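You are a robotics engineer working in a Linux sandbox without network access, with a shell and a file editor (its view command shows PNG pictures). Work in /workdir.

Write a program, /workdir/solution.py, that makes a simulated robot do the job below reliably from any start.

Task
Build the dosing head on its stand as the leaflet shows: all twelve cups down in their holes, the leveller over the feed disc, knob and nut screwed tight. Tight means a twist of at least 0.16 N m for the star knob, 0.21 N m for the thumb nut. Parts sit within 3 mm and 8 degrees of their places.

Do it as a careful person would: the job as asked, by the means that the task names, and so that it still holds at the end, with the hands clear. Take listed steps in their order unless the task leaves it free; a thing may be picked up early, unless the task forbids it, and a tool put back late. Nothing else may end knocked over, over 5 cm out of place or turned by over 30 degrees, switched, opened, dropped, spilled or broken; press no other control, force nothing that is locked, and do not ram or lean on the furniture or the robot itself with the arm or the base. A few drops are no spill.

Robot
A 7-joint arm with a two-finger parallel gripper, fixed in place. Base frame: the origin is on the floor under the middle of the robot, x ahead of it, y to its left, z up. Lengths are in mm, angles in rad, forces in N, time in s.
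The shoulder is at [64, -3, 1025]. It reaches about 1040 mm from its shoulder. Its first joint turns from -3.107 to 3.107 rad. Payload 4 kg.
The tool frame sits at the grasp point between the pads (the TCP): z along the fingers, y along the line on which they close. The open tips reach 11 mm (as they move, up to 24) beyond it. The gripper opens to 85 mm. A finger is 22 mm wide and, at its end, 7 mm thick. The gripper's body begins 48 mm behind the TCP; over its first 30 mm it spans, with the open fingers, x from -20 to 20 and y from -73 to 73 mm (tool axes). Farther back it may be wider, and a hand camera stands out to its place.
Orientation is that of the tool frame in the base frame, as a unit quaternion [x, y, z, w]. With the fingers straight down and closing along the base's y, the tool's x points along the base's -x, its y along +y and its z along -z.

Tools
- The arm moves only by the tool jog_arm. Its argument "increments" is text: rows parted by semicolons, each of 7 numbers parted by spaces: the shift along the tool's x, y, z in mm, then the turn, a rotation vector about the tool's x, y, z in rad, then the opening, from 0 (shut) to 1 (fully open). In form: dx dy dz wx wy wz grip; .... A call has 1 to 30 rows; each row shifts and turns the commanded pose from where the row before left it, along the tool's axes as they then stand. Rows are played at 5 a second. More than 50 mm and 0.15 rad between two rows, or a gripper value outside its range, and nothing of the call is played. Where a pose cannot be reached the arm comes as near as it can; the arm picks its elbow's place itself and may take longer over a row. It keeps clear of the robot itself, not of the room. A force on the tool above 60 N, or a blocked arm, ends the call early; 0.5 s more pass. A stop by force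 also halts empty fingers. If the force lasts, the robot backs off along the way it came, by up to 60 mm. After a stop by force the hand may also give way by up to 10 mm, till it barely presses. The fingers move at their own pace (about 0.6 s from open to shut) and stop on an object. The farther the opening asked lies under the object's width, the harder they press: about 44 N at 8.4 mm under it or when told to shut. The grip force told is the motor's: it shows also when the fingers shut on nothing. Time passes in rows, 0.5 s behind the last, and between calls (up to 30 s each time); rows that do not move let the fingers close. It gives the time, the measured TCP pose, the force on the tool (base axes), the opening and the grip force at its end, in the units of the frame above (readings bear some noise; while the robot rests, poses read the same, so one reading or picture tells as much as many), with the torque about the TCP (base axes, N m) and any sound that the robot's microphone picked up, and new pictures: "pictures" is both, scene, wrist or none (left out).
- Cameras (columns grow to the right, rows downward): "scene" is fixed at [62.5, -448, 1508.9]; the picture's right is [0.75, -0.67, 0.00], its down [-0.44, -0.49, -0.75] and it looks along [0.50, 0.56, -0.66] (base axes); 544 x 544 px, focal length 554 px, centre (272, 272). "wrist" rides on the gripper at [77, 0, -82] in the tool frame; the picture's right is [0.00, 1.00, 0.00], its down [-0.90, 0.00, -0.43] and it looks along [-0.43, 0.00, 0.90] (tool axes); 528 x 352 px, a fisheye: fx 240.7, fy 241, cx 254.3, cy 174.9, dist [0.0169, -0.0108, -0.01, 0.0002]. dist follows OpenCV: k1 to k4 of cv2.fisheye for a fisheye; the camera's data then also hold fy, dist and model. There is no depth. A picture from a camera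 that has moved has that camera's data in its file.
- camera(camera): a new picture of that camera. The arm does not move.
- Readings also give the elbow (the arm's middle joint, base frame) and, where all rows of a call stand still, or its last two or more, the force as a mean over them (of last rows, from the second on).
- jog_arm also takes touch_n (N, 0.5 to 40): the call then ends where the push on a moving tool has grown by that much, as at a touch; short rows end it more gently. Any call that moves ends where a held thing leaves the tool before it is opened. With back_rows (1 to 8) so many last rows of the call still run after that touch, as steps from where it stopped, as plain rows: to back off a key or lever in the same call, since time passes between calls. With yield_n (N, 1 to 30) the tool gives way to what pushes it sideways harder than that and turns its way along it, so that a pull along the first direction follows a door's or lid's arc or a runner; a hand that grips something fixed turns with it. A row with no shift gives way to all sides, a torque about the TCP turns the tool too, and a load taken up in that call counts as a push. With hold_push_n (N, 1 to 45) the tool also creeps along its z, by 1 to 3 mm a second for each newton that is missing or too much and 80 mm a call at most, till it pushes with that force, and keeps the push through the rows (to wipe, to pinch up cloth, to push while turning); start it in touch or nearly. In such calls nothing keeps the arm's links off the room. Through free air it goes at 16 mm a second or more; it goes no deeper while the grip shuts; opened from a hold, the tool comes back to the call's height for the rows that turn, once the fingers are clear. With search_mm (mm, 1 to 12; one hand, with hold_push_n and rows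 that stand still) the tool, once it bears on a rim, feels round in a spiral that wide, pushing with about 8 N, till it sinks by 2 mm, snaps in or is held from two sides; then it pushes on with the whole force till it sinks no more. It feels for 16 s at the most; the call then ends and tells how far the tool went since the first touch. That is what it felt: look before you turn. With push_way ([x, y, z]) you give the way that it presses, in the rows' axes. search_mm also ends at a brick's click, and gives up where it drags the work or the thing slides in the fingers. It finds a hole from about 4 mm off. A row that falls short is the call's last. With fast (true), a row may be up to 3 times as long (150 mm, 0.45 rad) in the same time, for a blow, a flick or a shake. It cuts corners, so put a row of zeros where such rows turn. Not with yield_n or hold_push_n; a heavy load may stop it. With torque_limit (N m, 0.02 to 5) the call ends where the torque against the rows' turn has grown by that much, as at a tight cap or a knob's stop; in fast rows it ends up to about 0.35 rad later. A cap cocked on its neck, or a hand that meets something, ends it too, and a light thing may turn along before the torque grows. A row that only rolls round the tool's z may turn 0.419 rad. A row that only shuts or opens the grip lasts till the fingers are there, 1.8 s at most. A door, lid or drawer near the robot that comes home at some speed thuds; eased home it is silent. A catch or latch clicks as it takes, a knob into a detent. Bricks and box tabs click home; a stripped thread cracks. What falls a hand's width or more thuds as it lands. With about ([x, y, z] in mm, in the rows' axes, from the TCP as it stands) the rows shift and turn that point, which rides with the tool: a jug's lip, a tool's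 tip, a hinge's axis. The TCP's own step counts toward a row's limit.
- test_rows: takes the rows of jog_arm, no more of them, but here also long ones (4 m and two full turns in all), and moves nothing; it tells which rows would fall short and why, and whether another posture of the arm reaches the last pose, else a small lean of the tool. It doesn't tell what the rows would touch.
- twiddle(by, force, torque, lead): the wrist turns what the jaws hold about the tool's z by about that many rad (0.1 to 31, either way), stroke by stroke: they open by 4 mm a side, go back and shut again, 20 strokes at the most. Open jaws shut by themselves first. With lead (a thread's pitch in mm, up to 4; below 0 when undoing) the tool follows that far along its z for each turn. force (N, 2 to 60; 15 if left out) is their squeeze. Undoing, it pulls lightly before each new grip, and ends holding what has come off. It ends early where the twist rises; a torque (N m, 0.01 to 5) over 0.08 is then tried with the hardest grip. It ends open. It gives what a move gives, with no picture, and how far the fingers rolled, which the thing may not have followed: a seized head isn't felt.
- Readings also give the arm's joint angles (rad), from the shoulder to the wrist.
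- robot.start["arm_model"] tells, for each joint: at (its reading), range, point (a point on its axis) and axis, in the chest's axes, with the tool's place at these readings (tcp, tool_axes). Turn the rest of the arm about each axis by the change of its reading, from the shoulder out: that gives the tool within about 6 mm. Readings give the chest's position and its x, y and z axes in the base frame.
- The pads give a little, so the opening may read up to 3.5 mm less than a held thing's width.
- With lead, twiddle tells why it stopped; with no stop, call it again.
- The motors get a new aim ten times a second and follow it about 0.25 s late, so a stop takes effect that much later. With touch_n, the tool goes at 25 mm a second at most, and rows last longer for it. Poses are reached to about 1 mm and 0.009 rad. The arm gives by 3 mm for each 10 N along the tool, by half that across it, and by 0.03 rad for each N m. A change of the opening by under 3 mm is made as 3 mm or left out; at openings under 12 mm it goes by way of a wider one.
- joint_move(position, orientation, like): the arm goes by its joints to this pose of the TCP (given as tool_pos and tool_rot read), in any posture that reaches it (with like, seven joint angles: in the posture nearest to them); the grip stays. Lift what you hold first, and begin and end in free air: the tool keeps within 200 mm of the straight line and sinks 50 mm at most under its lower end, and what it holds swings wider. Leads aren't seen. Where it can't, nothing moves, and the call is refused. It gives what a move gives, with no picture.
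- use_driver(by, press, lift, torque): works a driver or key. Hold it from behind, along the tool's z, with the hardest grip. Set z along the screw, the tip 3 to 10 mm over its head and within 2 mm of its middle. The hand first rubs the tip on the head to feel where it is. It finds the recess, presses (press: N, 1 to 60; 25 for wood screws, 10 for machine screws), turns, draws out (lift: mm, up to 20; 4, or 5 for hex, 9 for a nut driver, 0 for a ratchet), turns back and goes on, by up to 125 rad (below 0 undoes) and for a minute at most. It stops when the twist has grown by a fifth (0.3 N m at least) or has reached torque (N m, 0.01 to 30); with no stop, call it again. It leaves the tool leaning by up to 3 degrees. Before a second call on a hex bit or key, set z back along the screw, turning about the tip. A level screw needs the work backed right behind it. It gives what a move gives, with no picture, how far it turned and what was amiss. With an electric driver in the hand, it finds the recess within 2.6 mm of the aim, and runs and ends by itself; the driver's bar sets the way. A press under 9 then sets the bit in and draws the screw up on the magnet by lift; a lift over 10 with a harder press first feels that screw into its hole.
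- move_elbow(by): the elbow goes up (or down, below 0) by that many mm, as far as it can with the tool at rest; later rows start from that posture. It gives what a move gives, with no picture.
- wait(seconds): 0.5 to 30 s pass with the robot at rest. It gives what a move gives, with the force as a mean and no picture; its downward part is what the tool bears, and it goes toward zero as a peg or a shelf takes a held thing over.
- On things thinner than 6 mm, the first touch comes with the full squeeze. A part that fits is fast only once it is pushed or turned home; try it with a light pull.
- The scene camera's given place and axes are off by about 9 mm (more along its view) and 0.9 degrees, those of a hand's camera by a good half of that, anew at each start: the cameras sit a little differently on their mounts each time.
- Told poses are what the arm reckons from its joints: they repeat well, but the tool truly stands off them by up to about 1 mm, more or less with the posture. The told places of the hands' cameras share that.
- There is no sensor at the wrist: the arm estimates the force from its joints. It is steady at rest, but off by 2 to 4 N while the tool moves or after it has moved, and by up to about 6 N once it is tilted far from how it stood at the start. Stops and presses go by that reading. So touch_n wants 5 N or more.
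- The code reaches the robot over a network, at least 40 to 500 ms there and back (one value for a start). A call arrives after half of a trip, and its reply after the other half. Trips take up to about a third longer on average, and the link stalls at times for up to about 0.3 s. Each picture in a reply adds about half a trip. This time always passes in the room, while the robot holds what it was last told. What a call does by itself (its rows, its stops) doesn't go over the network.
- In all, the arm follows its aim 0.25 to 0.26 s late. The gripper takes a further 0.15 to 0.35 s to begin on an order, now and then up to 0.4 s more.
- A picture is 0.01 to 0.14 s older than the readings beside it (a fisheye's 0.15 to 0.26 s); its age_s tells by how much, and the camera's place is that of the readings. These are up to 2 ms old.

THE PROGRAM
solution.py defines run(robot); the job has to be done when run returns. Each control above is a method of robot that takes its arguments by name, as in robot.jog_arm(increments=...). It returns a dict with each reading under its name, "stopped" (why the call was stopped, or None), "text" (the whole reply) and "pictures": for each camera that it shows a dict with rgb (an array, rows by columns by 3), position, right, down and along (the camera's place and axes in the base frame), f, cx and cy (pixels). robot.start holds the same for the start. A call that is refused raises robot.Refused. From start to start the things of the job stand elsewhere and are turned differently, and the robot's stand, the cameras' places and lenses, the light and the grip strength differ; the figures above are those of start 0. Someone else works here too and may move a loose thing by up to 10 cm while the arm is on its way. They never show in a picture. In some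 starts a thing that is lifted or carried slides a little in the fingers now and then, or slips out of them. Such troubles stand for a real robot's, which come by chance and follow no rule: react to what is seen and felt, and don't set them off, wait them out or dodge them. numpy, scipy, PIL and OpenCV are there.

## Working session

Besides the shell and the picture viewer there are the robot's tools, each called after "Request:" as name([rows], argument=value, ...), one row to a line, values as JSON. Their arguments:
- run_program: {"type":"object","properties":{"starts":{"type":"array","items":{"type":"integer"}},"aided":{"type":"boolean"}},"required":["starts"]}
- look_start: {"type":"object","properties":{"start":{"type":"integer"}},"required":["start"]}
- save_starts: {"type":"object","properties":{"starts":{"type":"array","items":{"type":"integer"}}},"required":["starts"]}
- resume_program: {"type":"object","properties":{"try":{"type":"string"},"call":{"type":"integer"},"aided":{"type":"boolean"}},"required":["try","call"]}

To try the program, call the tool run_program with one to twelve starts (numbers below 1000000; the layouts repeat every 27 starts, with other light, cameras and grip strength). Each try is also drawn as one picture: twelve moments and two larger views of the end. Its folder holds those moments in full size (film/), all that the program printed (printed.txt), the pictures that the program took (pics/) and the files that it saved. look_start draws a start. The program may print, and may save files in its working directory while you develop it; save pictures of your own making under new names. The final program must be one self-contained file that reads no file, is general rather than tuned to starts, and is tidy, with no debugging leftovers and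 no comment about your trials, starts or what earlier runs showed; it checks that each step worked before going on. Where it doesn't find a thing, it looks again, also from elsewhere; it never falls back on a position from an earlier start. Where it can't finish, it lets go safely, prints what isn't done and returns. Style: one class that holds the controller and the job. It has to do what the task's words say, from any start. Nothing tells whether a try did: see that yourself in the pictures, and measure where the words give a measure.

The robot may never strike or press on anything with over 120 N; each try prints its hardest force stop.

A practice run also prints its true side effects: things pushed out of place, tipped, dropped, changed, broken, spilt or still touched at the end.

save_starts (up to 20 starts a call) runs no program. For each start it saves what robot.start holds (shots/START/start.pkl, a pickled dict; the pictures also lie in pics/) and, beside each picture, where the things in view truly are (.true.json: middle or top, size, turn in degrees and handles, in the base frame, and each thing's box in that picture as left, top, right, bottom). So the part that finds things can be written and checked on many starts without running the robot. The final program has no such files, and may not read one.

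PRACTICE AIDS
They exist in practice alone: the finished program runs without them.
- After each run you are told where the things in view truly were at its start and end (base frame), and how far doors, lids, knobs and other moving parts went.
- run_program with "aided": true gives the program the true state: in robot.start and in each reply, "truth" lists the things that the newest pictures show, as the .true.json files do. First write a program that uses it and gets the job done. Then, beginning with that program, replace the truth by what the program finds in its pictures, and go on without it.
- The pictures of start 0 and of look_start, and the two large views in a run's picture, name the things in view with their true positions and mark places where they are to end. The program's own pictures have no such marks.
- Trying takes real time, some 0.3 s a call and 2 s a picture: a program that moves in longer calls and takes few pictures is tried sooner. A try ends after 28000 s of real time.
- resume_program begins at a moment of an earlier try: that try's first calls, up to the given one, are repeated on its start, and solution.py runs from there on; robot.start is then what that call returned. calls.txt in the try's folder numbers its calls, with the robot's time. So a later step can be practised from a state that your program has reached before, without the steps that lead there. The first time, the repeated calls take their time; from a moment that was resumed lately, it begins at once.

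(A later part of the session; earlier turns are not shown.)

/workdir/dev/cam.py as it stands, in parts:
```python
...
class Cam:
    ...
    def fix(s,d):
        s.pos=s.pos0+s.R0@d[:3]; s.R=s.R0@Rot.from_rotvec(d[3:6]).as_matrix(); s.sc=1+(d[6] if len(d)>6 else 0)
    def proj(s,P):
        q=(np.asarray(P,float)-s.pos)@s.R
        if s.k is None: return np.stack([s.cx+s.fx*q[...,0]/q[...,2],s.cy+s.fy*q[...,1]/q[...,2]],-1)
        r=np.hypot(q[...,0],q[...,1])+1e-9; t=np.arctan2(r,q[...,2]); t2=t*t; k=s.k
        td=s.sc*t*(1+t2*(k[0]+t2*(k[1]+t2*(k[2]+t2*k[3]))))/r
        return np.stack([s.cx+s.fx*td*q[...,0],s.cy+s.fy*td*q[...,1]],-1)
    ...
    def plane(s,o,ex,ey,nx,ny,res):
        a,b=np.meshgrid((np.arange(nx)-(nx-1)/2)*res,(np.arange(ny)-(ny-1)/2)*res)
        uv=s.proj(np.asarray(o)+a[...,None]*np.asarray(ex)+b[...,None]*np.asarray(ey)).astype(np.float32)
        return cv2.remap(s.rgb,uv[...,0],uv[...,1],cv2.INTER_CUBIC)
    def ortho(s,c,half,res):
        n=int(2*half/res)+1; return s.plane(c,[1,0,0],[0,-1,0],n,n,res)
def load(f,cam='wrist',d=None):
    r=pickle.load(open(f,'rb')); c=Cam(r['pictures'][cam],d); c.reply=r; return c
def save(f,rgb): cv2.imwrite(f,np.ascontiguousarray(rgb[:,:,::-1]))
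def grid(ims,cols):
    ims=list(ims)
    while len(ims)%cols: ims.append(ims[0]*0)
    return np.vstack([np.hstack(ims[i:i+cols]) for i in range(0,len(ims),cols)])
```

View /workdir/v/a.png

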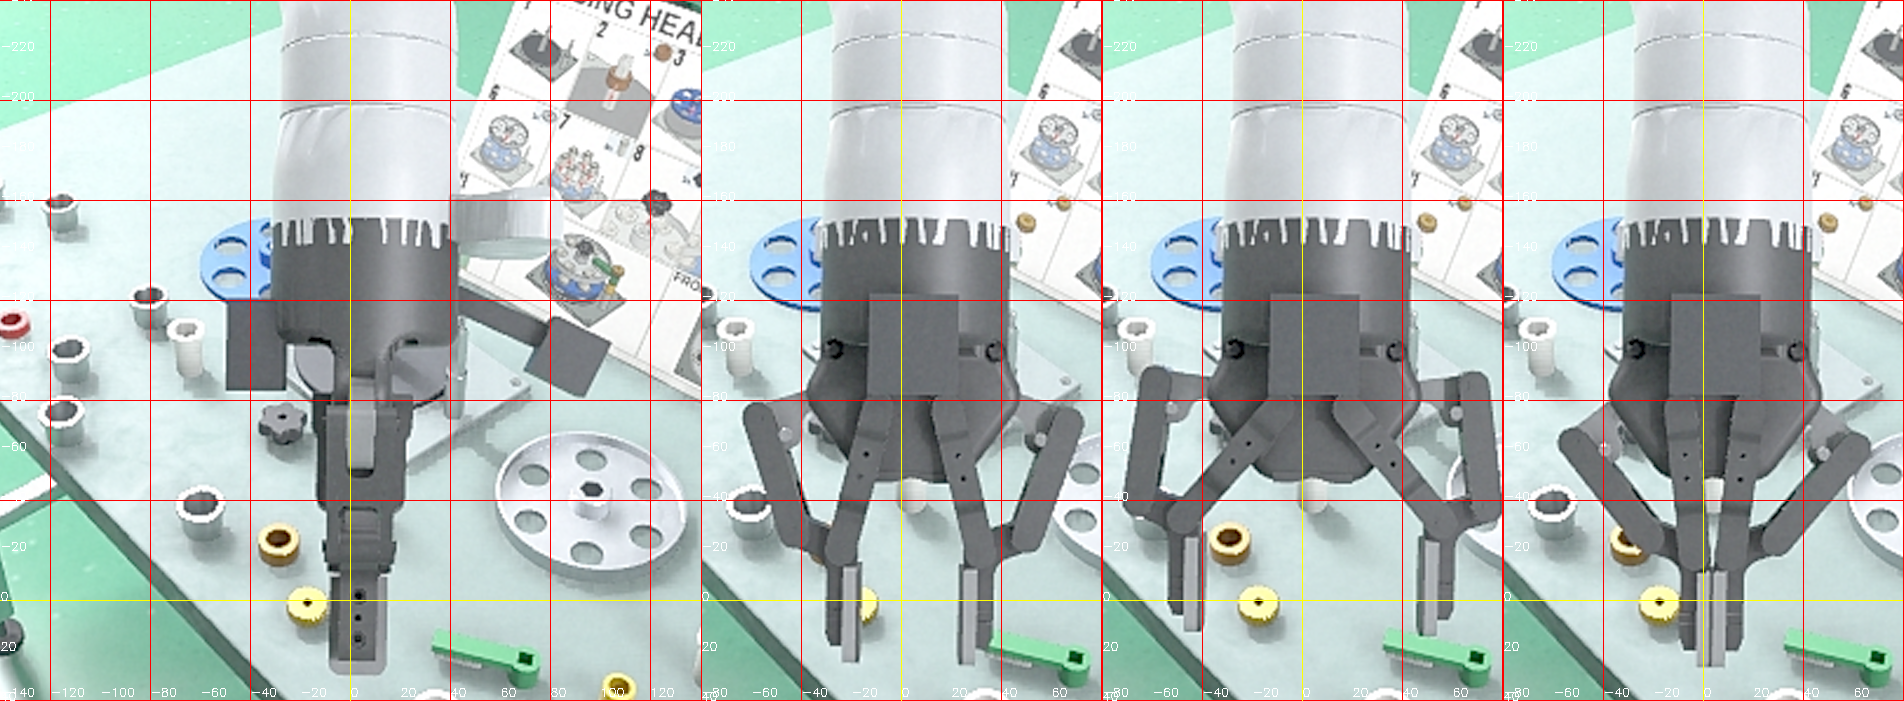

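```bash
cd /workdir; cat >> dev/cam.py <<'EOF'
from scipy.optimize import least_squares
def circle(c,r,n=48,a0=0,a1=2*np.pi):
    a=a0+(np.arange(n)+.5)/n*(a1-a0); u=np.stack([np.cos(a),np.sin(a),0*a],1)
    return np.asarray(c)+r*u, np.stack([-u[:,1],u[:,0],0*a],1)
def seg(a,b,n=10,m=0.1):
    a,b=np.asarray(a,float),np.asarray(b,float); t=np.linspace(m,1-m,n)[:,None]
    return a+(b-a)*t, np.tile((b-a)/np.linalg.norm(b-a),(n,1))
def cat(L): return np.vstack([l[0] for l in L]),np.vstack([l[1] for l in L])
def find(c,P,T,reach):
    if not hasattr(c,'im'): c.im=cv2.GaussianBlur(c.rgb.astype(np.float32),(0,0),0.6)
    uv=c.proj(P); t=c.proj(P+0.1*T)-uv; t/=np.linalg.norm(t,axis=1,keepdims=True)+1e-12; n=np.stack([t[:,1],-t[:,0]],1)
    o=np.arange(-reach-1,reach+1.01,0.25); pr=0
    for a in (-1,0,1):
        q=(uv[:,None]+o[None,:,None]*n[:,None]+a*t[:,None]).astype(np.float32); pr=pr+cv2.remap(c.im,q[...,0],q[...,1],cv2.INTER_CUBIC)/3
    g=np.linalg.norm(pr[:,4:]-pr[:,:-4],axis=2); o=o[2:-2]
    pk=(g[:,1:-1]>=g[:,:-2])&(g[:,1:-1]>g[:,2:]); sc=g[:,1:-1]*pk*np.exp(-0.5*(o[1:-1]/reach)**2); i=sc.argmax(1)+1; k=np.arange(len(P))
    a,b,d=g[k,i-1],g[k,i],g[k,i+1]; off=o[i]+0.25*np.clip(0.5*(a-d)/(a-2*b+d-1e-9),-1,1)
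    ok=(sc.max(1)>5)&(uv[:,0]>4)&(uv[:,0]<c.rgb.shape[1]-4)&(uv[:,1]>4)&(uv[:,1]<c.rgb.shape[0]-4)
    if c.k is not None: ok&=(np.hypot(uv[:,0]-c.cx,uv[:,1]-c.cy)<235)&((uv[:,1]<220)|((abs(uv[:,0]-250)<75)))
    return uv+off[:,None]*n,n,ok*np.minimum(b/25,1)
def adjust(par,free,items,reaches=(6,4,3,2,1.5,1.5),quiet=False):
    """par: dict of floats; items: (cam, model(par,cam)->P,T)"""
    D=['d0','d1','d2','d3','d4','d5','d6']
    def setcam(p):
        for c in set(i[0] for i in items): c.fix(np.array([p.get(k,0) for k in D]))
    for reach in reaches:
        setcam(par); obs=[find(c,*m(par,c),reach) for c,m in items]
        def res(x,split=False):
            p=dict(par); p.update(zip(free,x)); setcam(p)
            r=[((c.proj(m(p,c)[0])-q)*n).sum(1)*w for (c,m),(q,n,w) in zip(items,obs)]
            return r if split else np.concatenate(r)
        s=least_squares(res,[par[k] for k in free],loss='cauchy',f_scale=max(0.3,reach/5),x_scale='jac',max_nfev=8); par.update(zip(free,s.x))
    r=res(s.x,True)
    if not quiet: print('med res',[round(float(np.median(abs(a[o[2]>.5]))),2) if (o[2]>.5).any() else None for a,o in zip(r,obs)]); print({k:round(float(par[k]),4 if k in D[3:] or k.endswith('a') else 2) for k in free})
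    return par
def overlay(c,P,sc=5,pad=12,size=None):
    uv=c.proj(P); m=(uv.min(0)+uv.max(0))/2; h=(uv.max(0)-uv.min(0)).max()/2+pad
    size=size or 450; sc=size/(2*h)
    M=np.array([[sc,0,size/2-m[0]*sc],[0,sc,size/2-m[1]*sc]]); im=cv2.warpAffine(c.rgb,M,(size,size),flags=cv2.INTER_CUBIC)
    for u in (uv-m)*sc+size/2: cv2.circle(im,(int(u[0]*16),int(u[1]*16)),14,(255,0,0),-1,cv2.LINE_AA,4)
    return im
EOF
cat > dev/m1.py <<'EOF'
import sys; sys.path.insert(0,'dev')
from cam import *
V={f's{k:02d}':load(f'runs/005_start0/s{k:02d}.pkl') for k in range(11)}
V.update({f'p{k:02d}':load(f'runs/00{5 if k<14 else 6}_start0/p{k:02d}.pkl') for k in range(21)})
if __name__=='__main__':
    ims=[V['p00'].ortho([686,387,746],100,0.4),V['p05'].ortho([676,-32,744],100,0.4),V['s01'].ortho([655,190,756],140,0.56),V['s03'].ortho([655,190,756],140,0.56),V['s08'].ortho([655,190,756],140,0.56),V['s10'].ortho([655,190,756],140,0.56)]
    save('v/a.png',grid(ims,3))
EOF
python3 dev/m1.py
```

```text
Traceback (most recent call last):
  File "/workdir/dev/m1.py", line 7, in <module>
    save('v/a.png',grid(ims,3))
                   ~~~~^^^^^^^
  File "/workdir/dev/cam.py", line 38, in grid
    return np.vstack([np.hstack(ims[i:i+cols]) for i in range(0,len(ims),cols)])
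                      ~~~~~~~~~^^^^^^^^^^^^^^^
ValueError: all the input array dimensions except for the concatenation axis must match exactly, but along dimension 0, the array at index 0 has size 501 and the array at index 2 has size 500
```

View /workdir/v/a.png

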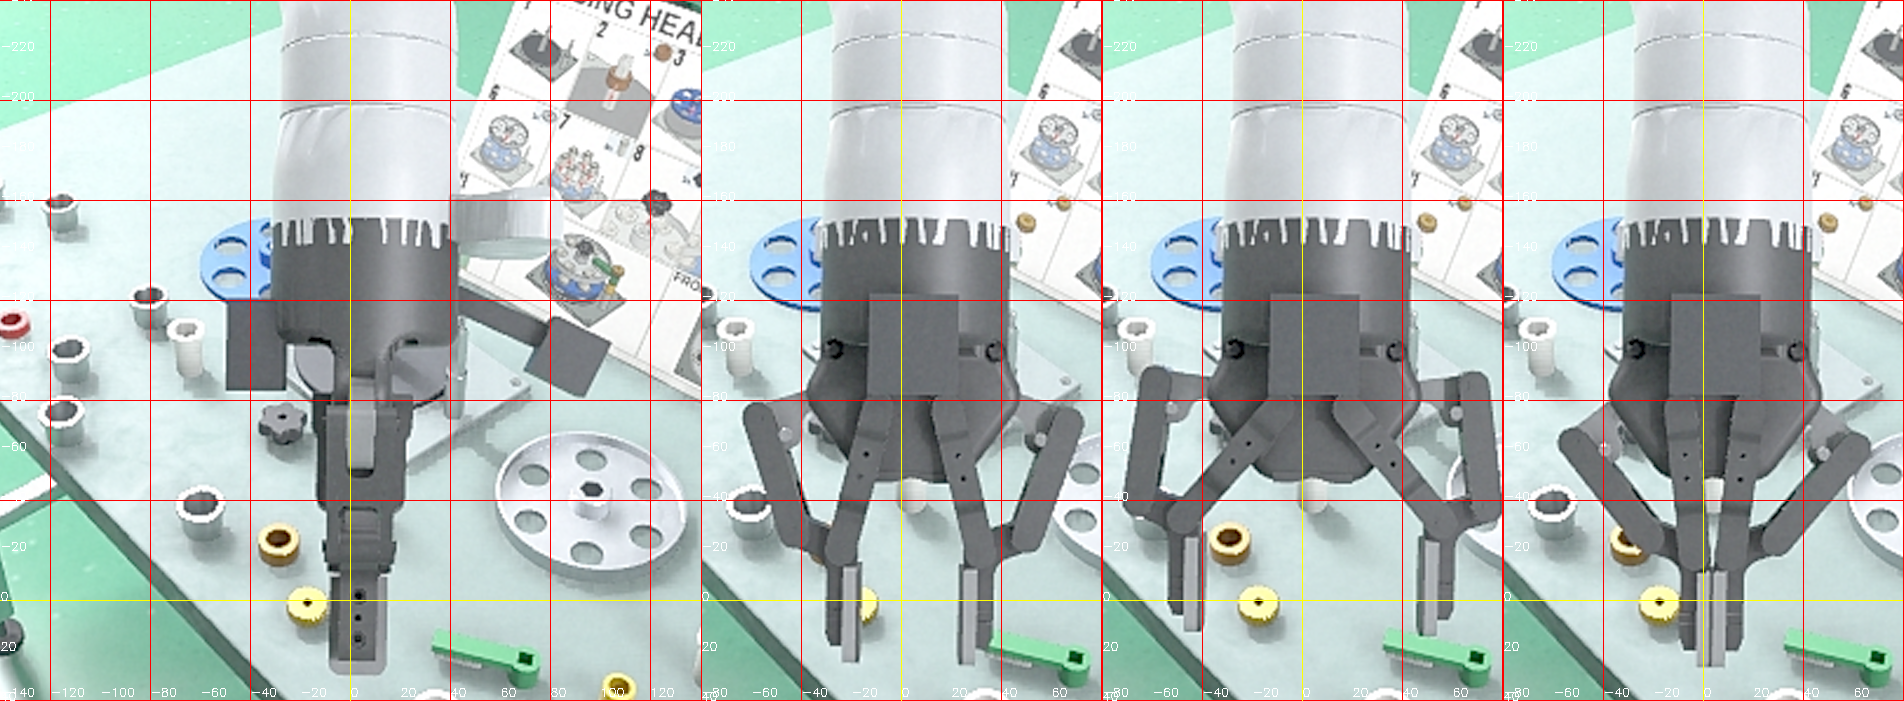

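```bash
cd /workdir; sed -i 's/n=int(2\*half\/res)+1/n=int(round(2*half\/res))+1/' dev/cam.py; python3 dev/m1.py
```

```text
(no output)
```

View /workdir/v/a.png

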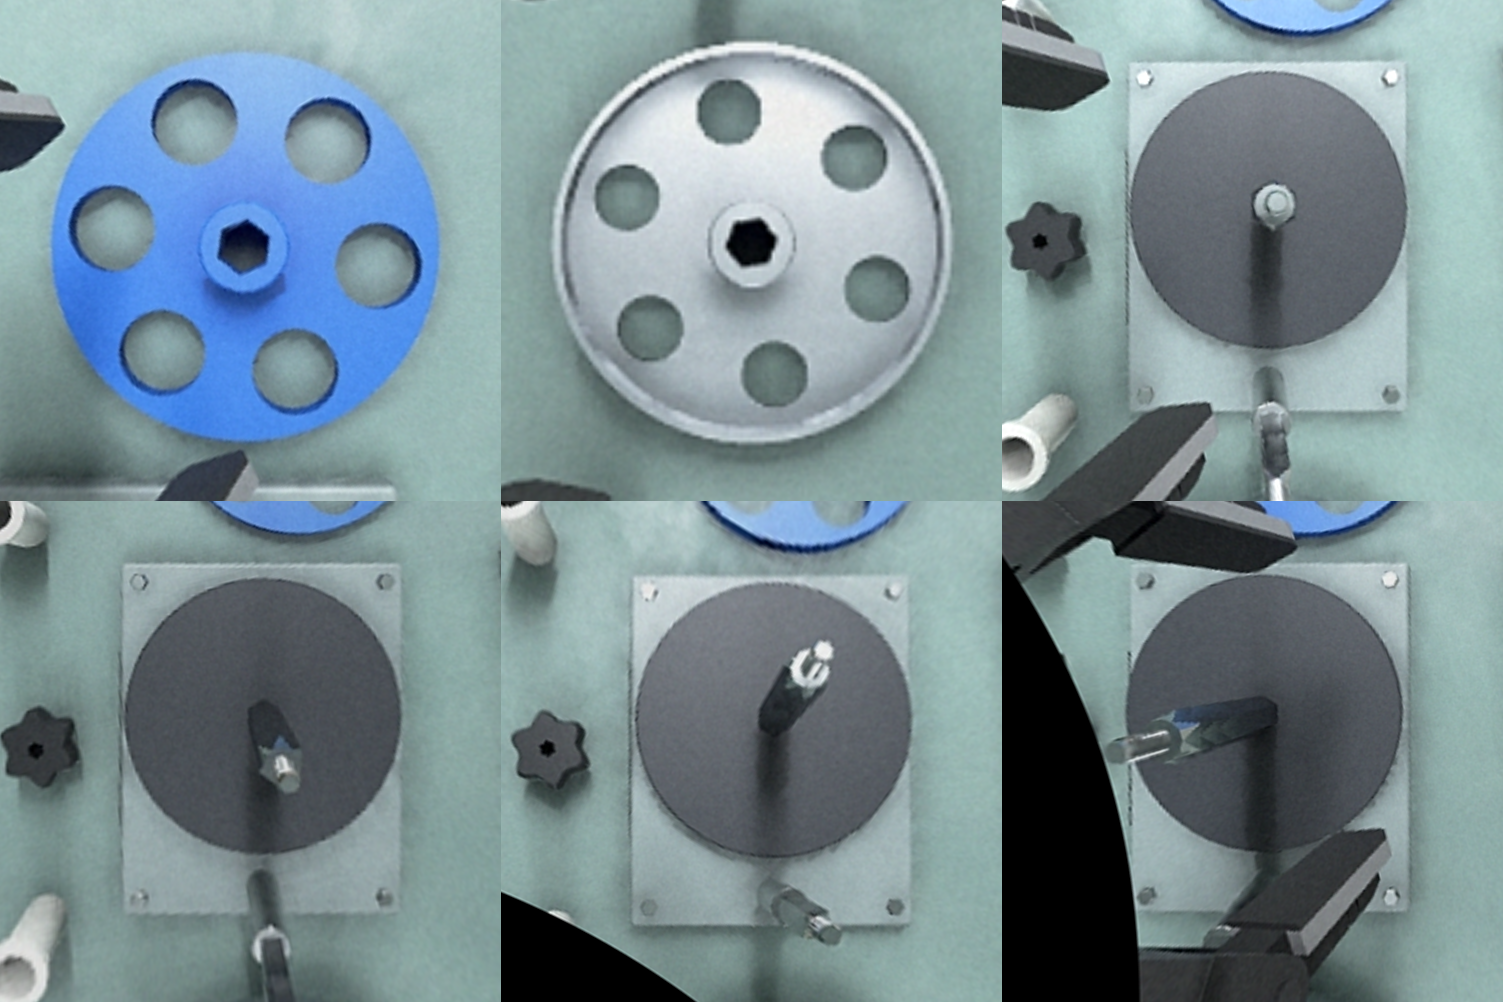

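```bash
cd /workdir; cat > dev/m2.py <<'EOF'
import sys,json; sys.path.insert(0,'dev')
from m1 import *
def far(c,C,r,n=24,span=1.2,sign=1):
    a=np.arctan2(C[1]-c.pos0[1],C[0]-c.pos0[0])+(0 if sign>0 else np.pi); return circle(C,r,n,a-span,a+span)
def disc(pre):
    def m(p,c):
        g=lambda k:p[pre+k]; L=[]
        for i in range(6):
            a=g('a')+i*np.pi/3; C=np.array([g('x')+g('pr')*np.cos(a),g('y')+g('pr')*np.sin(a),g('z')]); L.append(far(c,C,g('hr'),14,1.5,-1))
        if pre=='c': L.append(far(c,[g('x'),g('y'),g('z')],g('R'),40,1.8))
        else: L.append(far(c,[g('x'),g('y'),g('rz')],g('R'),40,1.8))
        return cat(L)
    return m
def dark(p,c): return far(c,[p['sx'],p['sy'],p['sz']],p['sR'],60,2.2)
par=dict(cx=686,cy=387,cz=746,ca=-0.14,cpr=52,chr=16.5,cR=75,fx=676,fy=-32,fz=745,fa=np.radians(40),fpr=52,fhr=13,fR=75,frz=756,sx=663,sy=212,sz=755,sR=78,**{f'd{i}':0 for i in range(7)})
items=[(V[k],disc('c')) for k in 'p00 p01 p02 p03 p04'.split()]+[(V[k],disc('f')) for k in 'p05 p06 p07 p08'.split()]+[(V[f's{k:02d}'],dark) for k in range(11)]
if __name__=='__main__':
    adjust(par,'cx cy ca fx fy fa sx sy d0 d1 d2'.split(),items,(10,8,6,4))
    adjust(par,[k for k in par if k!='d6'],items,(4,3,2,1.5,1.5))
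    json.dump(par,open('dev/par0.json','w'))
    save('v/a.png',grid([overlay(c,m(par,c)[0],size=400) for c,m in items[:16:2]],4))
    adjust(par,[k for k in par],items,(2,1.5,1.5))
EOF
python3 dev/m2.py
```

```text
med res [0.21, 0.12, 0.59, 0.42, 1.0, 0.84, 0.48, 0.43, 0.94, 0.7, 1.28, 0.53, 1.08, 1.26, 2.13, 1.16, 0.7, 0.79, 0.99, 1.25]
{'cx': 684.61, 'cy': 386.61, 'ca': -0.1388, 'fx': 674.95, 'fy': -31.24, 'fa': 0.6966, 'sx': 664.57, 'sy': 209.41, 'd0': 1.74, 'd1': 0.07, 'd2': 5.41}
med res [0.19, 0.1, 0.12, 0.14, 0.17, 0.39, 0.34, 0.22, 0.2, 0.14, 0.12, 0.12, 0.41, 0.07, 0.23, 0.14, 0.16, 0.13, 0.2, 0.48]
{'cx': 685.45, 'cy': 386.62, 'cz': 748.57, 'ca': -0.1449, 'cpr': 51.95, 'chr': 16.64, 'cR': 74.91, 'fx': 675.63, 'fy': -31.76, 'fz': 746.04, 'fa': 0.6892, 'fpr': 51.98, 'fhr': 12.87, 'fR': 76.07, 'frz': 751.49, 'sx': 664.64, 'sy': 209.85, 'sz': 756.5, 'sR': 76.09, 'd0': 1.67, 'd1': -2.0, 'd2': 4.15, 'd3': -0.0079, 'd4': 0.0041, 'd5': 0.0062}
med res [0.16, 0.1, 0.13, 0.16, 0.17, 0.38, 0.32, 0.21, 0.21, 0.13, 0.12, 0.12, 0.38, 0.07, 0.25, 0.14, 0.16, 0.12, 0.2, 0.47]
{'cx': 685.5, 'cy': 386.6, 'cz': 748.56, 'ca': -0.1449, 'cpr': 51.96, 'chr': 16.64, 'cR': 74.87, 'fx': 675.64, 'fy': -31.8, 'fz': 746.03, 'fa': 0.6891, 'fpr': 51.99, 'fhr': 12.88, 'fR': 76.01, 'frz': 751.53, 'sx': 664.65, 'sy': 209.84, 'sz': 756.45, 'sR': 76.09, 'd0': 1.72, 'd1': -2.03, 'd2': 4.08, 'd3': -0.0079, 'd4': 0.004, 'd5': 0.0062, 'd6': 0.0005}
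```

View /workdir/v/a.png

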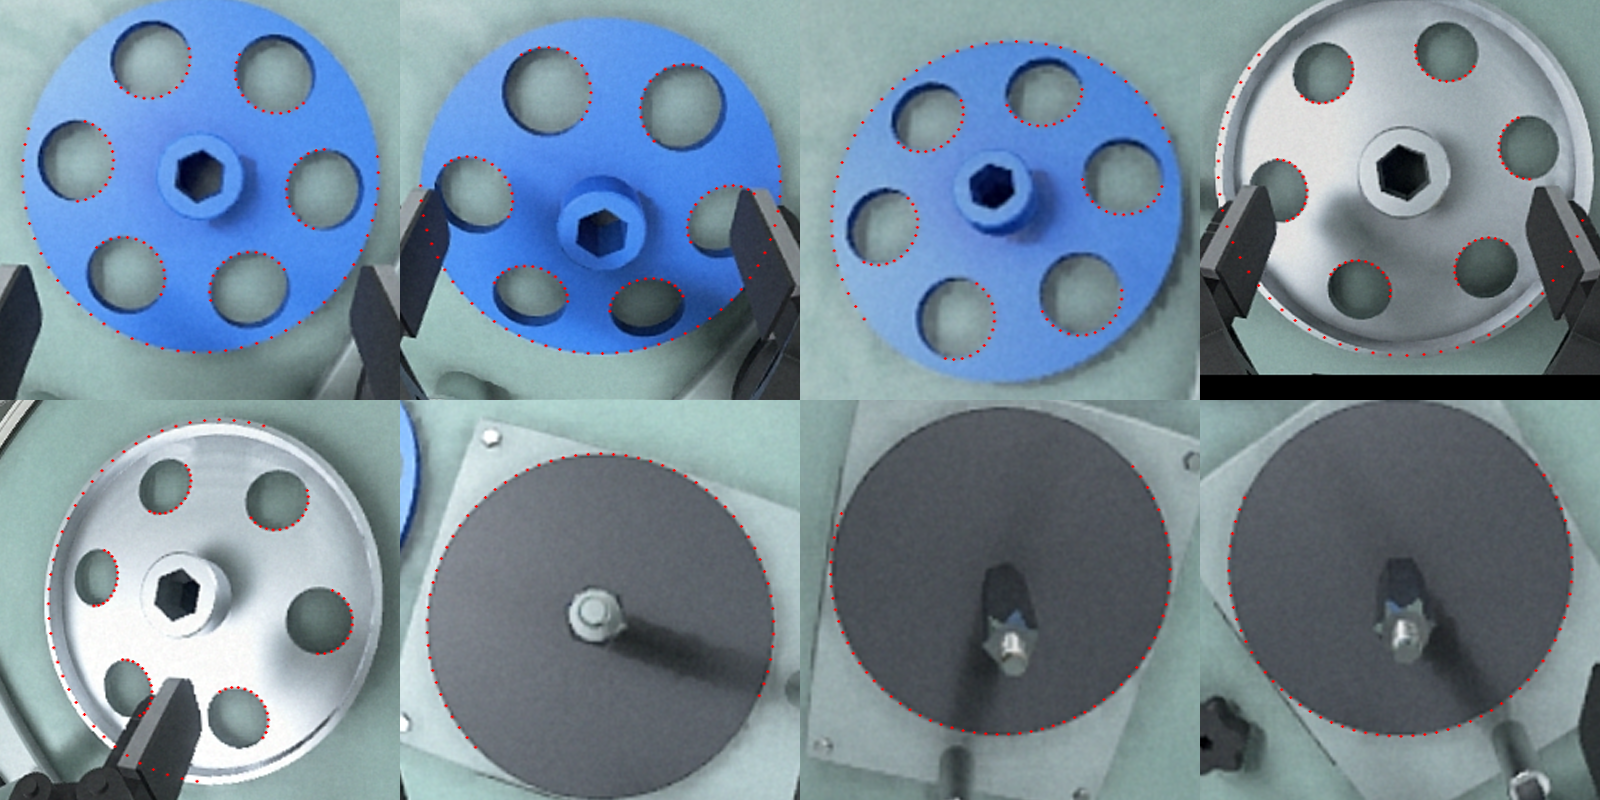

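```bash
cd /workdir; cat > dev/m3.py <<'EOF'
import sys,json; sys.path.insert(0,'dev')
from m1 import *
par=json.load(open('dev/par0.json')); d=np.array([par[f'd{i}'] for i in range(6)])
for k in 'st2 st3 bu1 bu0 lv0 lv1 cd1 fd0 fd1 st0'.split(): V[k]=load(f'runs/004_start0/{k}.pkl')
for c in V.values(): c.fix(d)
def side(c,xy,z0,z1,hw,res=0.16,stp=10):
    v=np.array(xy)-c.pos[:2]; v/=np.linalg.norm(v); ex=[v[1],-v[0],0]; ny=int((z1-z0)/res)+1; nx=int(2*hw/res)+1
    im=c.plane([*xy,(z0+z1)/2],ex,[0,0,-1],nx,ny,res)
    im=(255*(im/255.)**0.75).astype(np.uint8)
    for z in range(int(np.ceil(z0/stp)*stp),z1,stp):
        y=int((z1-z)/res); cv2.line(im,(0,y),(25,y),(255,0,0),1); cv2.line(im,(nx//2-3,y),(nx//2+3,y),(255,0,0),1); cv2.putText(im,str(z),(0,y-2),0,0.4,(255,255,0),1)
    for x in range(-int(hw//5)*5,int(hw),5): cv2.line(im,(int(nx/2+x/res),0),(int(nx/2+x/res),8 if x%10 else 16),(255,0,0),1)
    return im
if __name__=='__main__':
    S=[par['sx'],par['sy']]; P=[par['sx']-1,par['sy']-98]
    save('v/a.png',np.hstack([side(V[k],S,740,880,19) for k in ['st2','st3','cd1','p15']]+[side(V[k],P,740,880,19) for k in ['st2','st3','p06','fd1']]))
EOF
python3 dev/m3.py
```

```text
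(no output)
```

View /workdir/v/a.png

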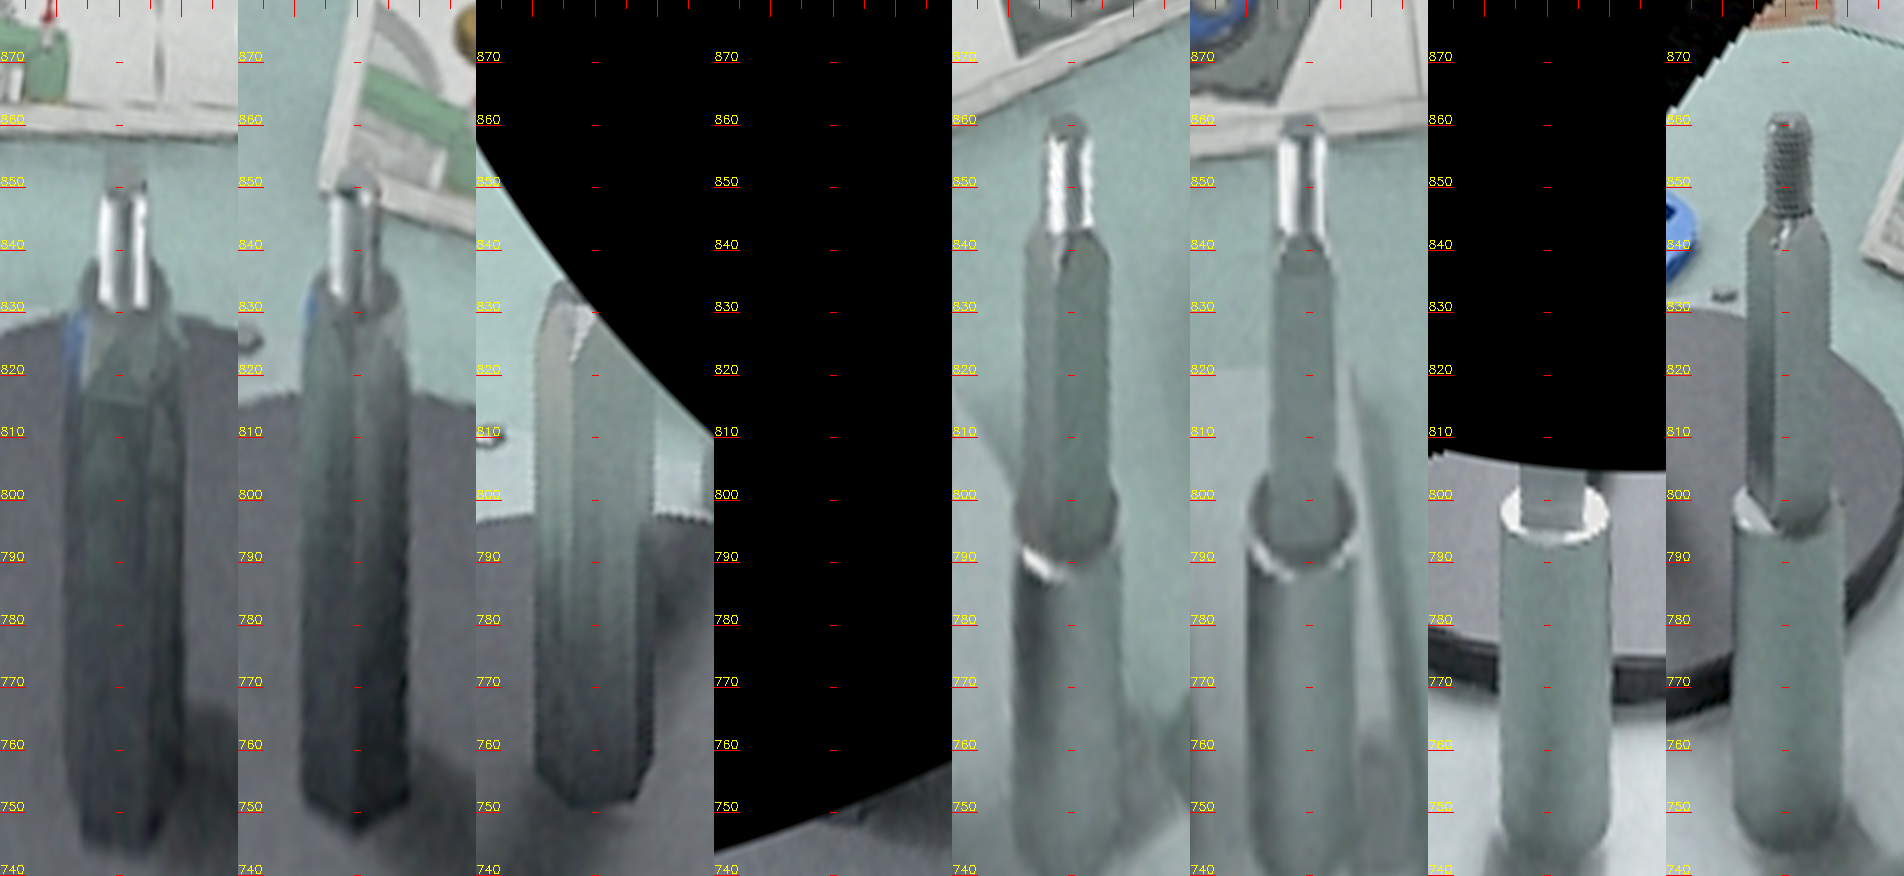

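```bash
cd /workdir; cat > dev/m4.py <<'EOF'
import sys,json; sys.path.insert(0,'dev')
from m3 import *
if __name__=='__main__':
    L=[('bu1',(459,93)),('bu1',(429,151)),('bu1',(541,91)),('p09',(541,91)),('p08',(548,-169)),('p07',(548,-169)),('p14',(437,30)),('p16',(542,193)),('fd0',(542,193)),('p20',(439,466)),('p14',(401,312)),('p15',(545,397))]
    a=grid([side(V[k],xy,725,805,24,0.16) for k,xy in L],6)
    save('v/a.png',a)
    L=[('p17',(459,93,756)),('p14',(429,151,768)),('p16',(541,91,787)),('p12',(548,-169,766)),('p17',(437,30,756)),('p15',(542,193,762)),('p19',(439,466,752)),('p00',(686,387,766)),('p06',(676,-32,764)),('s01',(664.6,209.8,834))]
    a=grid([V[k].ortho(xy,25,0.15) for k,xy in L],5)
    b=np.hstack([V[k].ortho((505,-86,760),62.4,0.3)[:417,:417] for k in ['p09','p10','p11','p08']]); b=cv2.resize(b,(a.shape[1],b.shape[0]))
    save('v/b.png',np.vstack([a,b]))
EOF
python3 dev/m4.py
```

```text
(no output)
```

View /workdir/v/a.png

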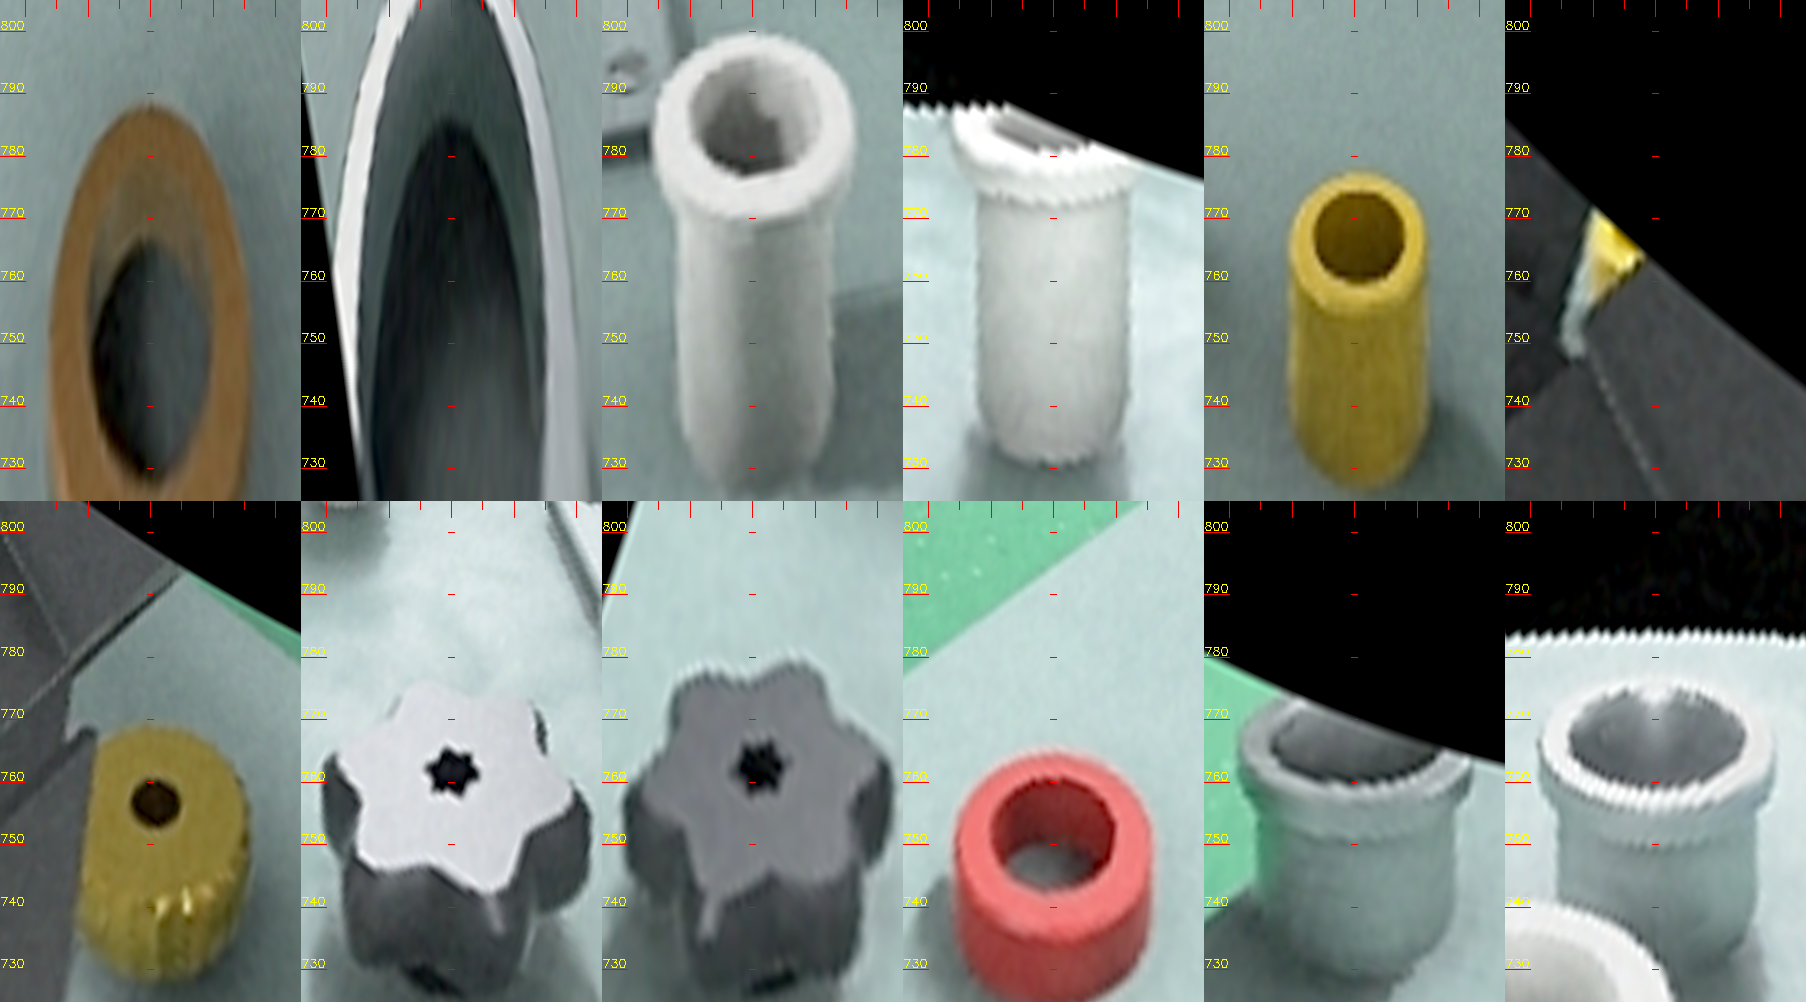

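View /workdir/v/b.png

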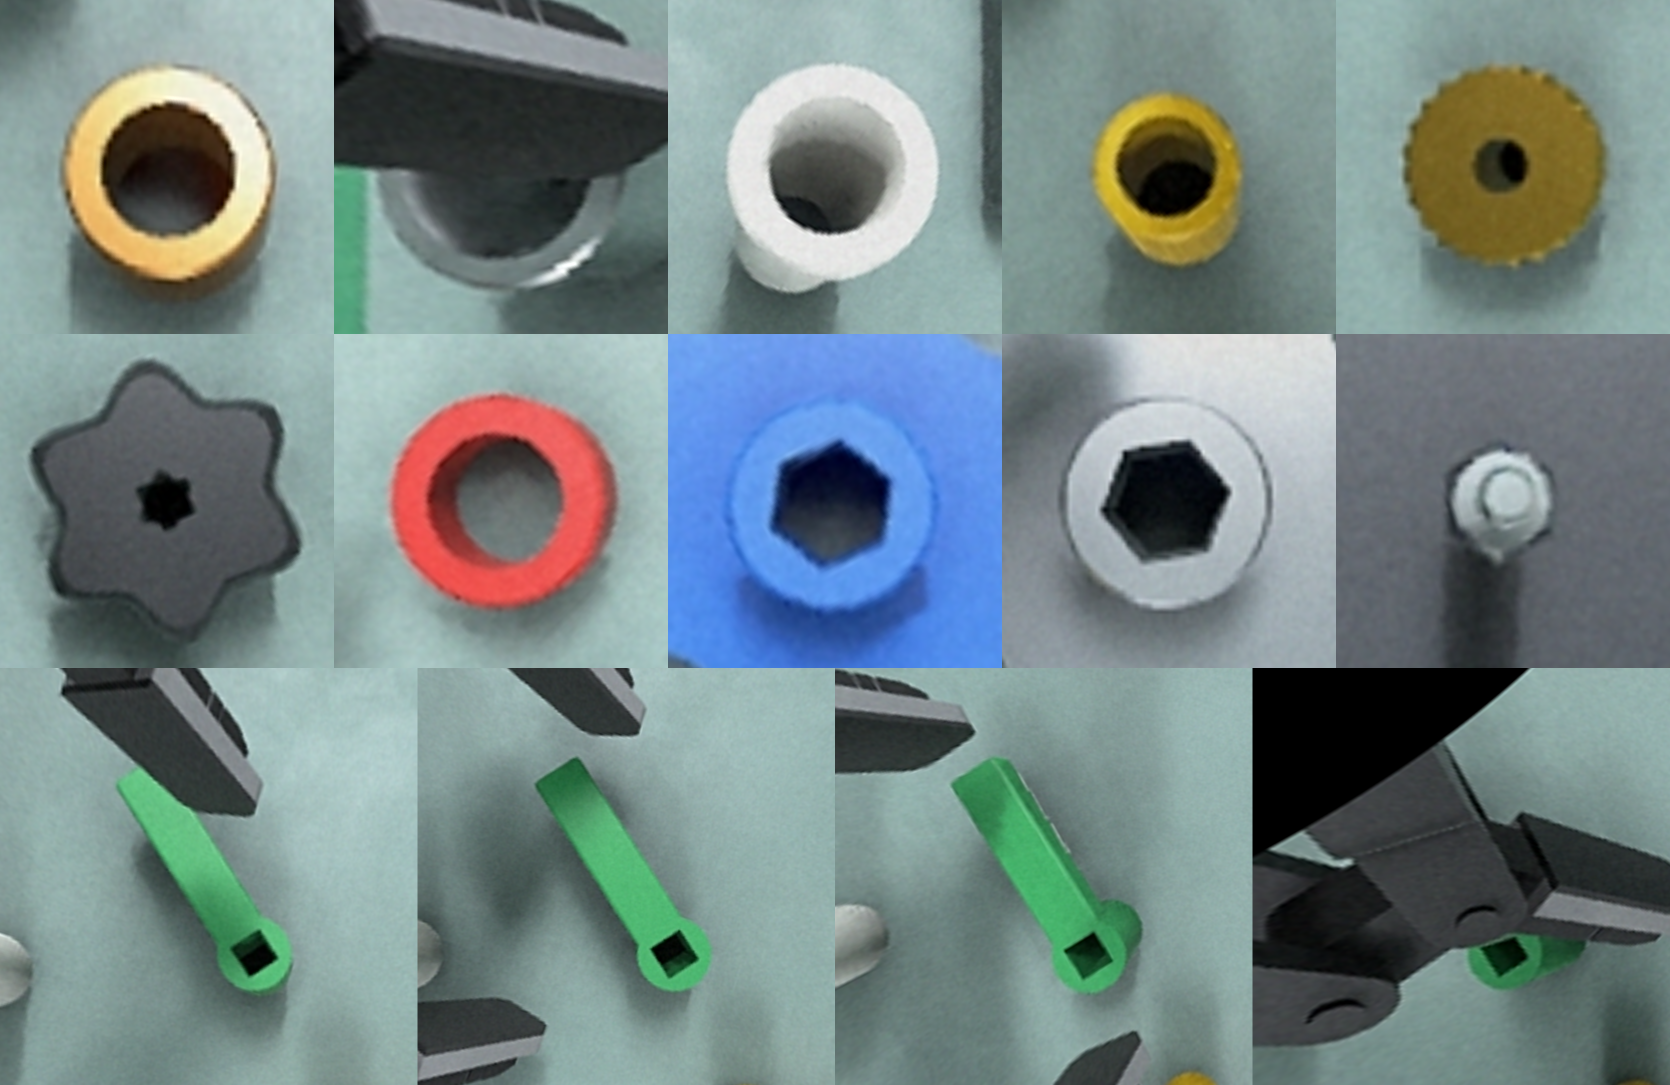

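```bash
cd /workdir; cat > dev/m5.py <<'EOF'
import sys,json; sys.path.insert(0,'dev')
from m3 import *
from m2 import far
seen={}
for c in V.values():
    for t in c.reply.get('truth',[]): seen[t['name']]=t
for k,t in seen.items(): print(t)
D={f'd{i}':par[f'd{i}'] for i in range(6)}
def ring(p,c):
    C=[p['x'],p['y'],p['z']]; return cat([far(c,C,p['R'],30,1.5),circle(C,p['r'],30)])
def poly(n):
    def m(p,c):
        C=np.array([p['x'],p['y'],p['z']]); rr=p['r']/np.cos(np.pi/n); v=[C+rr*np.array([np.cos(p['a']+(i+.5)*2*np.pi/n),np.sin(p['a']+(i+.5)*2*np.pi/n),0]) for i in range(n+1)]
        return cat([far(c,C,p['R'],30,1.5)]+[seg(v[i],v[i+1],6,.2) for i in range(n)])
    return m
for name,C,R,r,ks,m,a in [('bush',(459,93,756),16,10.2,'p17 p16 bu0 bu1 lv0',ring,0),('wide',(429,151,768),19,14,'bu0 bu1 lv0 p17',ring,0),('wide',(448,378,768),19,14,'p18 p19 p20',ring,0),('narrow',(541,91,787),16,10.2,'p16 bu0 bu1 p14 fd0',ring,0),('sleeve',(548,-169,766),11,7.5,'p12 p09 lv0 lv1 p08',ring,0),('nut',(437,30,756),15,4,'p17 bu0 bu1 lv0 p16',ring,0),('spacer',(439,466,752),16,10.2,'p19 p18 p20',ring,0),('chub',(685.5,386.6,766),16,8.5,'p00 p01 p02 p03 cd1',poly(6),-0.145),('fhub',(675.6,-31.8,764),16,8.5,'p05 p06 p07 p08 fd0',poly(6),0.689),('lev',(519,-110,760),11,5.3,'p09 p10 p11 p08 lv0 lv1',poly(4),np.radians(-57))]:
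    p=dict(D,x=C[0],y=C[1],z=C[2],R=R,r=r,a=a); print(name,end=' '); adjust(p,list('xyzRr')+(['a'] if a else []),[(V[k],m) for k in ks.split()],(3,2,1.5,1.5))
def plate(p,c):
    S=np.array([p['x'],p['y'],0]); u=np.array([np.cos(p['a']),np.sin(p['a']),0]); v=np.array([-u[1],u[0],0])
    K=[S+u*a+v*b+[0,0,p['z']] for a,b in [(-p['w'],p['l0']),(p['w'],p['l0']),(p['w'],-p['l1']),(-p['w'],-p['l1'])]]; L=[]
    for i in range(4):
        e=K[(i+1)%4]-K[i]; n=np.array([-e[1],e[0],0])
        if (c.pos0-K[i])@n<0: L.append(seg(K[i],K[(i+1)%4],30,.03))
    return cat(L)
p=dict(D,x=par['sx'],y=par['sy'],z=750,w=80,l0=82,l1=118,a=0); adjust(p,'z w l0 l1 a'.split(),[(V[f's{k:02d}'],plate) for k in range(11)],(4,3,2,1.5))
save('v/a.png',np.hstack([V[k].ortho([664.6,190,p['z']],120,0.3) for k in ['s01','s05']]))
EOF
python3 dev/m5.py
```

```text
{'name': 'thrust bush', 'centre': [459.0, 93.0, 748.0], 'size': [32.0, 30.0, 16.0], 'yaw': 13.0, 'tilt': 0, 'foot_top_z': [740.0, 756.0]}
{'name': 'cup disc', 'centre': [686.0, 387.0, 753.0], 'size': [150.0, 148.0, 26.0], 'yaw': 22.0, 'tilt': 0, 'foot_top_z': [740.0, 766.0]}
{'name': 'wide cup', 'centre': [521.0, 662.0, 754.0], 'size': [38.0, 38.0, 28.0], 'yaw': 146.0, 'tilt': 0, 'foot_top_z': [740.0, 768.0]}
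{'name': 'dose spacer', 'centre': [439.0, 466.0, 746.0], 'size': [32.0, 30.0, 12.0], 'yaw': -22.0, 'tilt': 0, 'foot_top_z': [740.0, 752.0]}
{'name': 'feed disc', 'centre': [676.0, -32.0, 752.0], 'size': [150.0, 148.0, 24.0], 'yaw': -110.0, 'tilt': 0, 'foot_top_z': [740.0, 764.0]}
{'name': 'narrow cup', 'centre': [430.0, -112.0, 763.0], 'size': [32.0, 32.0, 47.0], 'yaw': 152.0, 'tilt': 0, 'foot_top_z': [740.0, 787.0]}
bush med res [0.78, 0.18, 0.46, 0.25, 0.24]
{'x': 459.42, 'y': 92.7, 'z': 756.6, 'R': 15.44, 'r': 10.07}
wide med res [0.37, 0.19, None, 0.23]
{'x': 429.29, 'y': 151.38, 'z': 767.77, 'R': 18.12, 'r': 14.31}
wide med res [0.2, 0.99, None]
{'x': 446.72, 'y': 377.29, 'z': 766.89, 'R': 19.12, 'r': 14.36}
narrow med res [0.18, 1.05, 0.22, 0.21, 0.85]
{'x': 540.65, 'y': 90.51, 'z': 787.26, 'R': 15.76, 'r': 10.62}
sleeve med res [0.2, 0.63, 0.53, 0.11, 0.6]
{'x': 547.59, 'y': -169.27, 'z': 767.29, 'R': 10.56, 'r': 7.41}
nut med res [0.51, 0.45, 0.39, 0.19, 0.19]
{'x': 436.95, 'y': 30.56, 'z': 756.31, 'R': 14.42, 'r': 3.95}
spacer med res [0.16, 0.35, 0.56]
{'x': 437.8, 'y': 466.05, 'z': 751.28, 'R': 15.68, 'r': 10.16}
chub med res [0.31, 0.12, 0.14, 0.26, 0.13]
{'x': 685.46, 'y': 386.58, 'z': 766.68, 'R': 14.97, 'r': 8.54, 'a': -0.1478}
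fhub med res [0.34, 0.32, 0.22, 0.16, 0.38]
{'x': 675.65, 'y': -31.83, 'z': 764.47, 'R': 15.63, 'r': 8.46, 'a': 0.6893}
lev med res [0.43, 0.17, 0.12, None, 0.59, 0.17]
{'x': 519.16, 'y': -109.16, 'z': 761.7, 'R': 10.83, 'r': 5.22, 'a': -0.9963}Traceback (most recent call last):
  File "/workdir/dev/m5.py", line 25, in <module>
    p=dict(D,x=par['sx'],y=par['sy'],z=750,w=80,l0=82,l1=118,a=0); adjust(p,'z w l0 l1 a'.split(),[(V[f's{k:02d}'],plate) for k in range(11)],(4,3,2,1.5))
                                                                   ~~~~~~^^^^^^^^^^^^^^^^^^^^^^^^^^^^^^^^^^^^^^^^^^^^^^^^^^^^^^^^^^^^^^^^^^^^^^^^^^^^^^^^^
  File "/workdir/dev/cam.py", line 70, in adjust
    s=least_squares(res,[par[k] for k in free],loss='cauchy',f_scale=max(0.3,reach/5),x_scale='jac',max_nfev=8); par.update(zip(free,s.x))
    return func(*args, **kwargs)
    result = trf(vector_fun.fun, vector_fun.jac, x0, f0, J0, lb, ub, ftol, xtol,
                 gtol, max_nfev, x_scale, loss_function, tr_solver,
                 tr_options.copy(), verbose, callback=callback_wrapped)
    return trf_no_bounds(
        fun, jac, x0, f0, J0, ftol, xtol, gtol, max_nfev, x_scale,
        loss_function, tr_solver, tr_options, verbose, callback=callback)
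    f_new = fun(x_new)
    self._update_fun()
    ~~~~~~~~~~~~~~~~^^
    self.f = self.fun_wrapped(xp_copy(self.x))
             ~~~~~~~~~~~~~~~~^^^^^^^^^^^^^^^^^
    return np.atleast_1d(self.fun(x))
                         ~~~~~~~~^^^
    return self.f(x, *self.args, **self.kwargs)
           ~~~~~~^^^^^^^^^^^^^^^^^^^^^^^^^^^^^^
  File "/workdir/dev/cam.py", line 68, in res
    r=[((c.proj(m(p,c)[0])-q)*n).sum(1)*w for (c,m),(q,n,w) in zip(items,obs)]
         ~~~~~~~~~~~~~~~~~^~
ValueError: operands could not be broadcast together with shapes (90,2) (120,2) 
```

```bash
cd /workdir; cat > dev/m6.py <<'EOF'
import sys,json; sys.path.insert(0,'dev')
from cam import *
ims=[]
for s in range(27):
    c=load(f'shots/{s}/start.pkl','scene'); res=3.0
    im=c.plane([600,180,750],[0,-1,0],[-1,0,0],420,290,res)
    px=lambda x,y:(int(210-(y-180)/res),int(145-(x-600)/res))
    for r in (735,875): cv2.circle(im,px(62,0),int(r/res),(255,0,0),1)
    cv2.putText(im,str(s),(5,20),0,0.7,(255,0,0),2); ims.append(im)
save('v/a.png',grid(ims[:16],4)); save('v/b.png',grid(ims[16:],4))
EOF
python3 dev/m6.py
```

```text
(no output)
```

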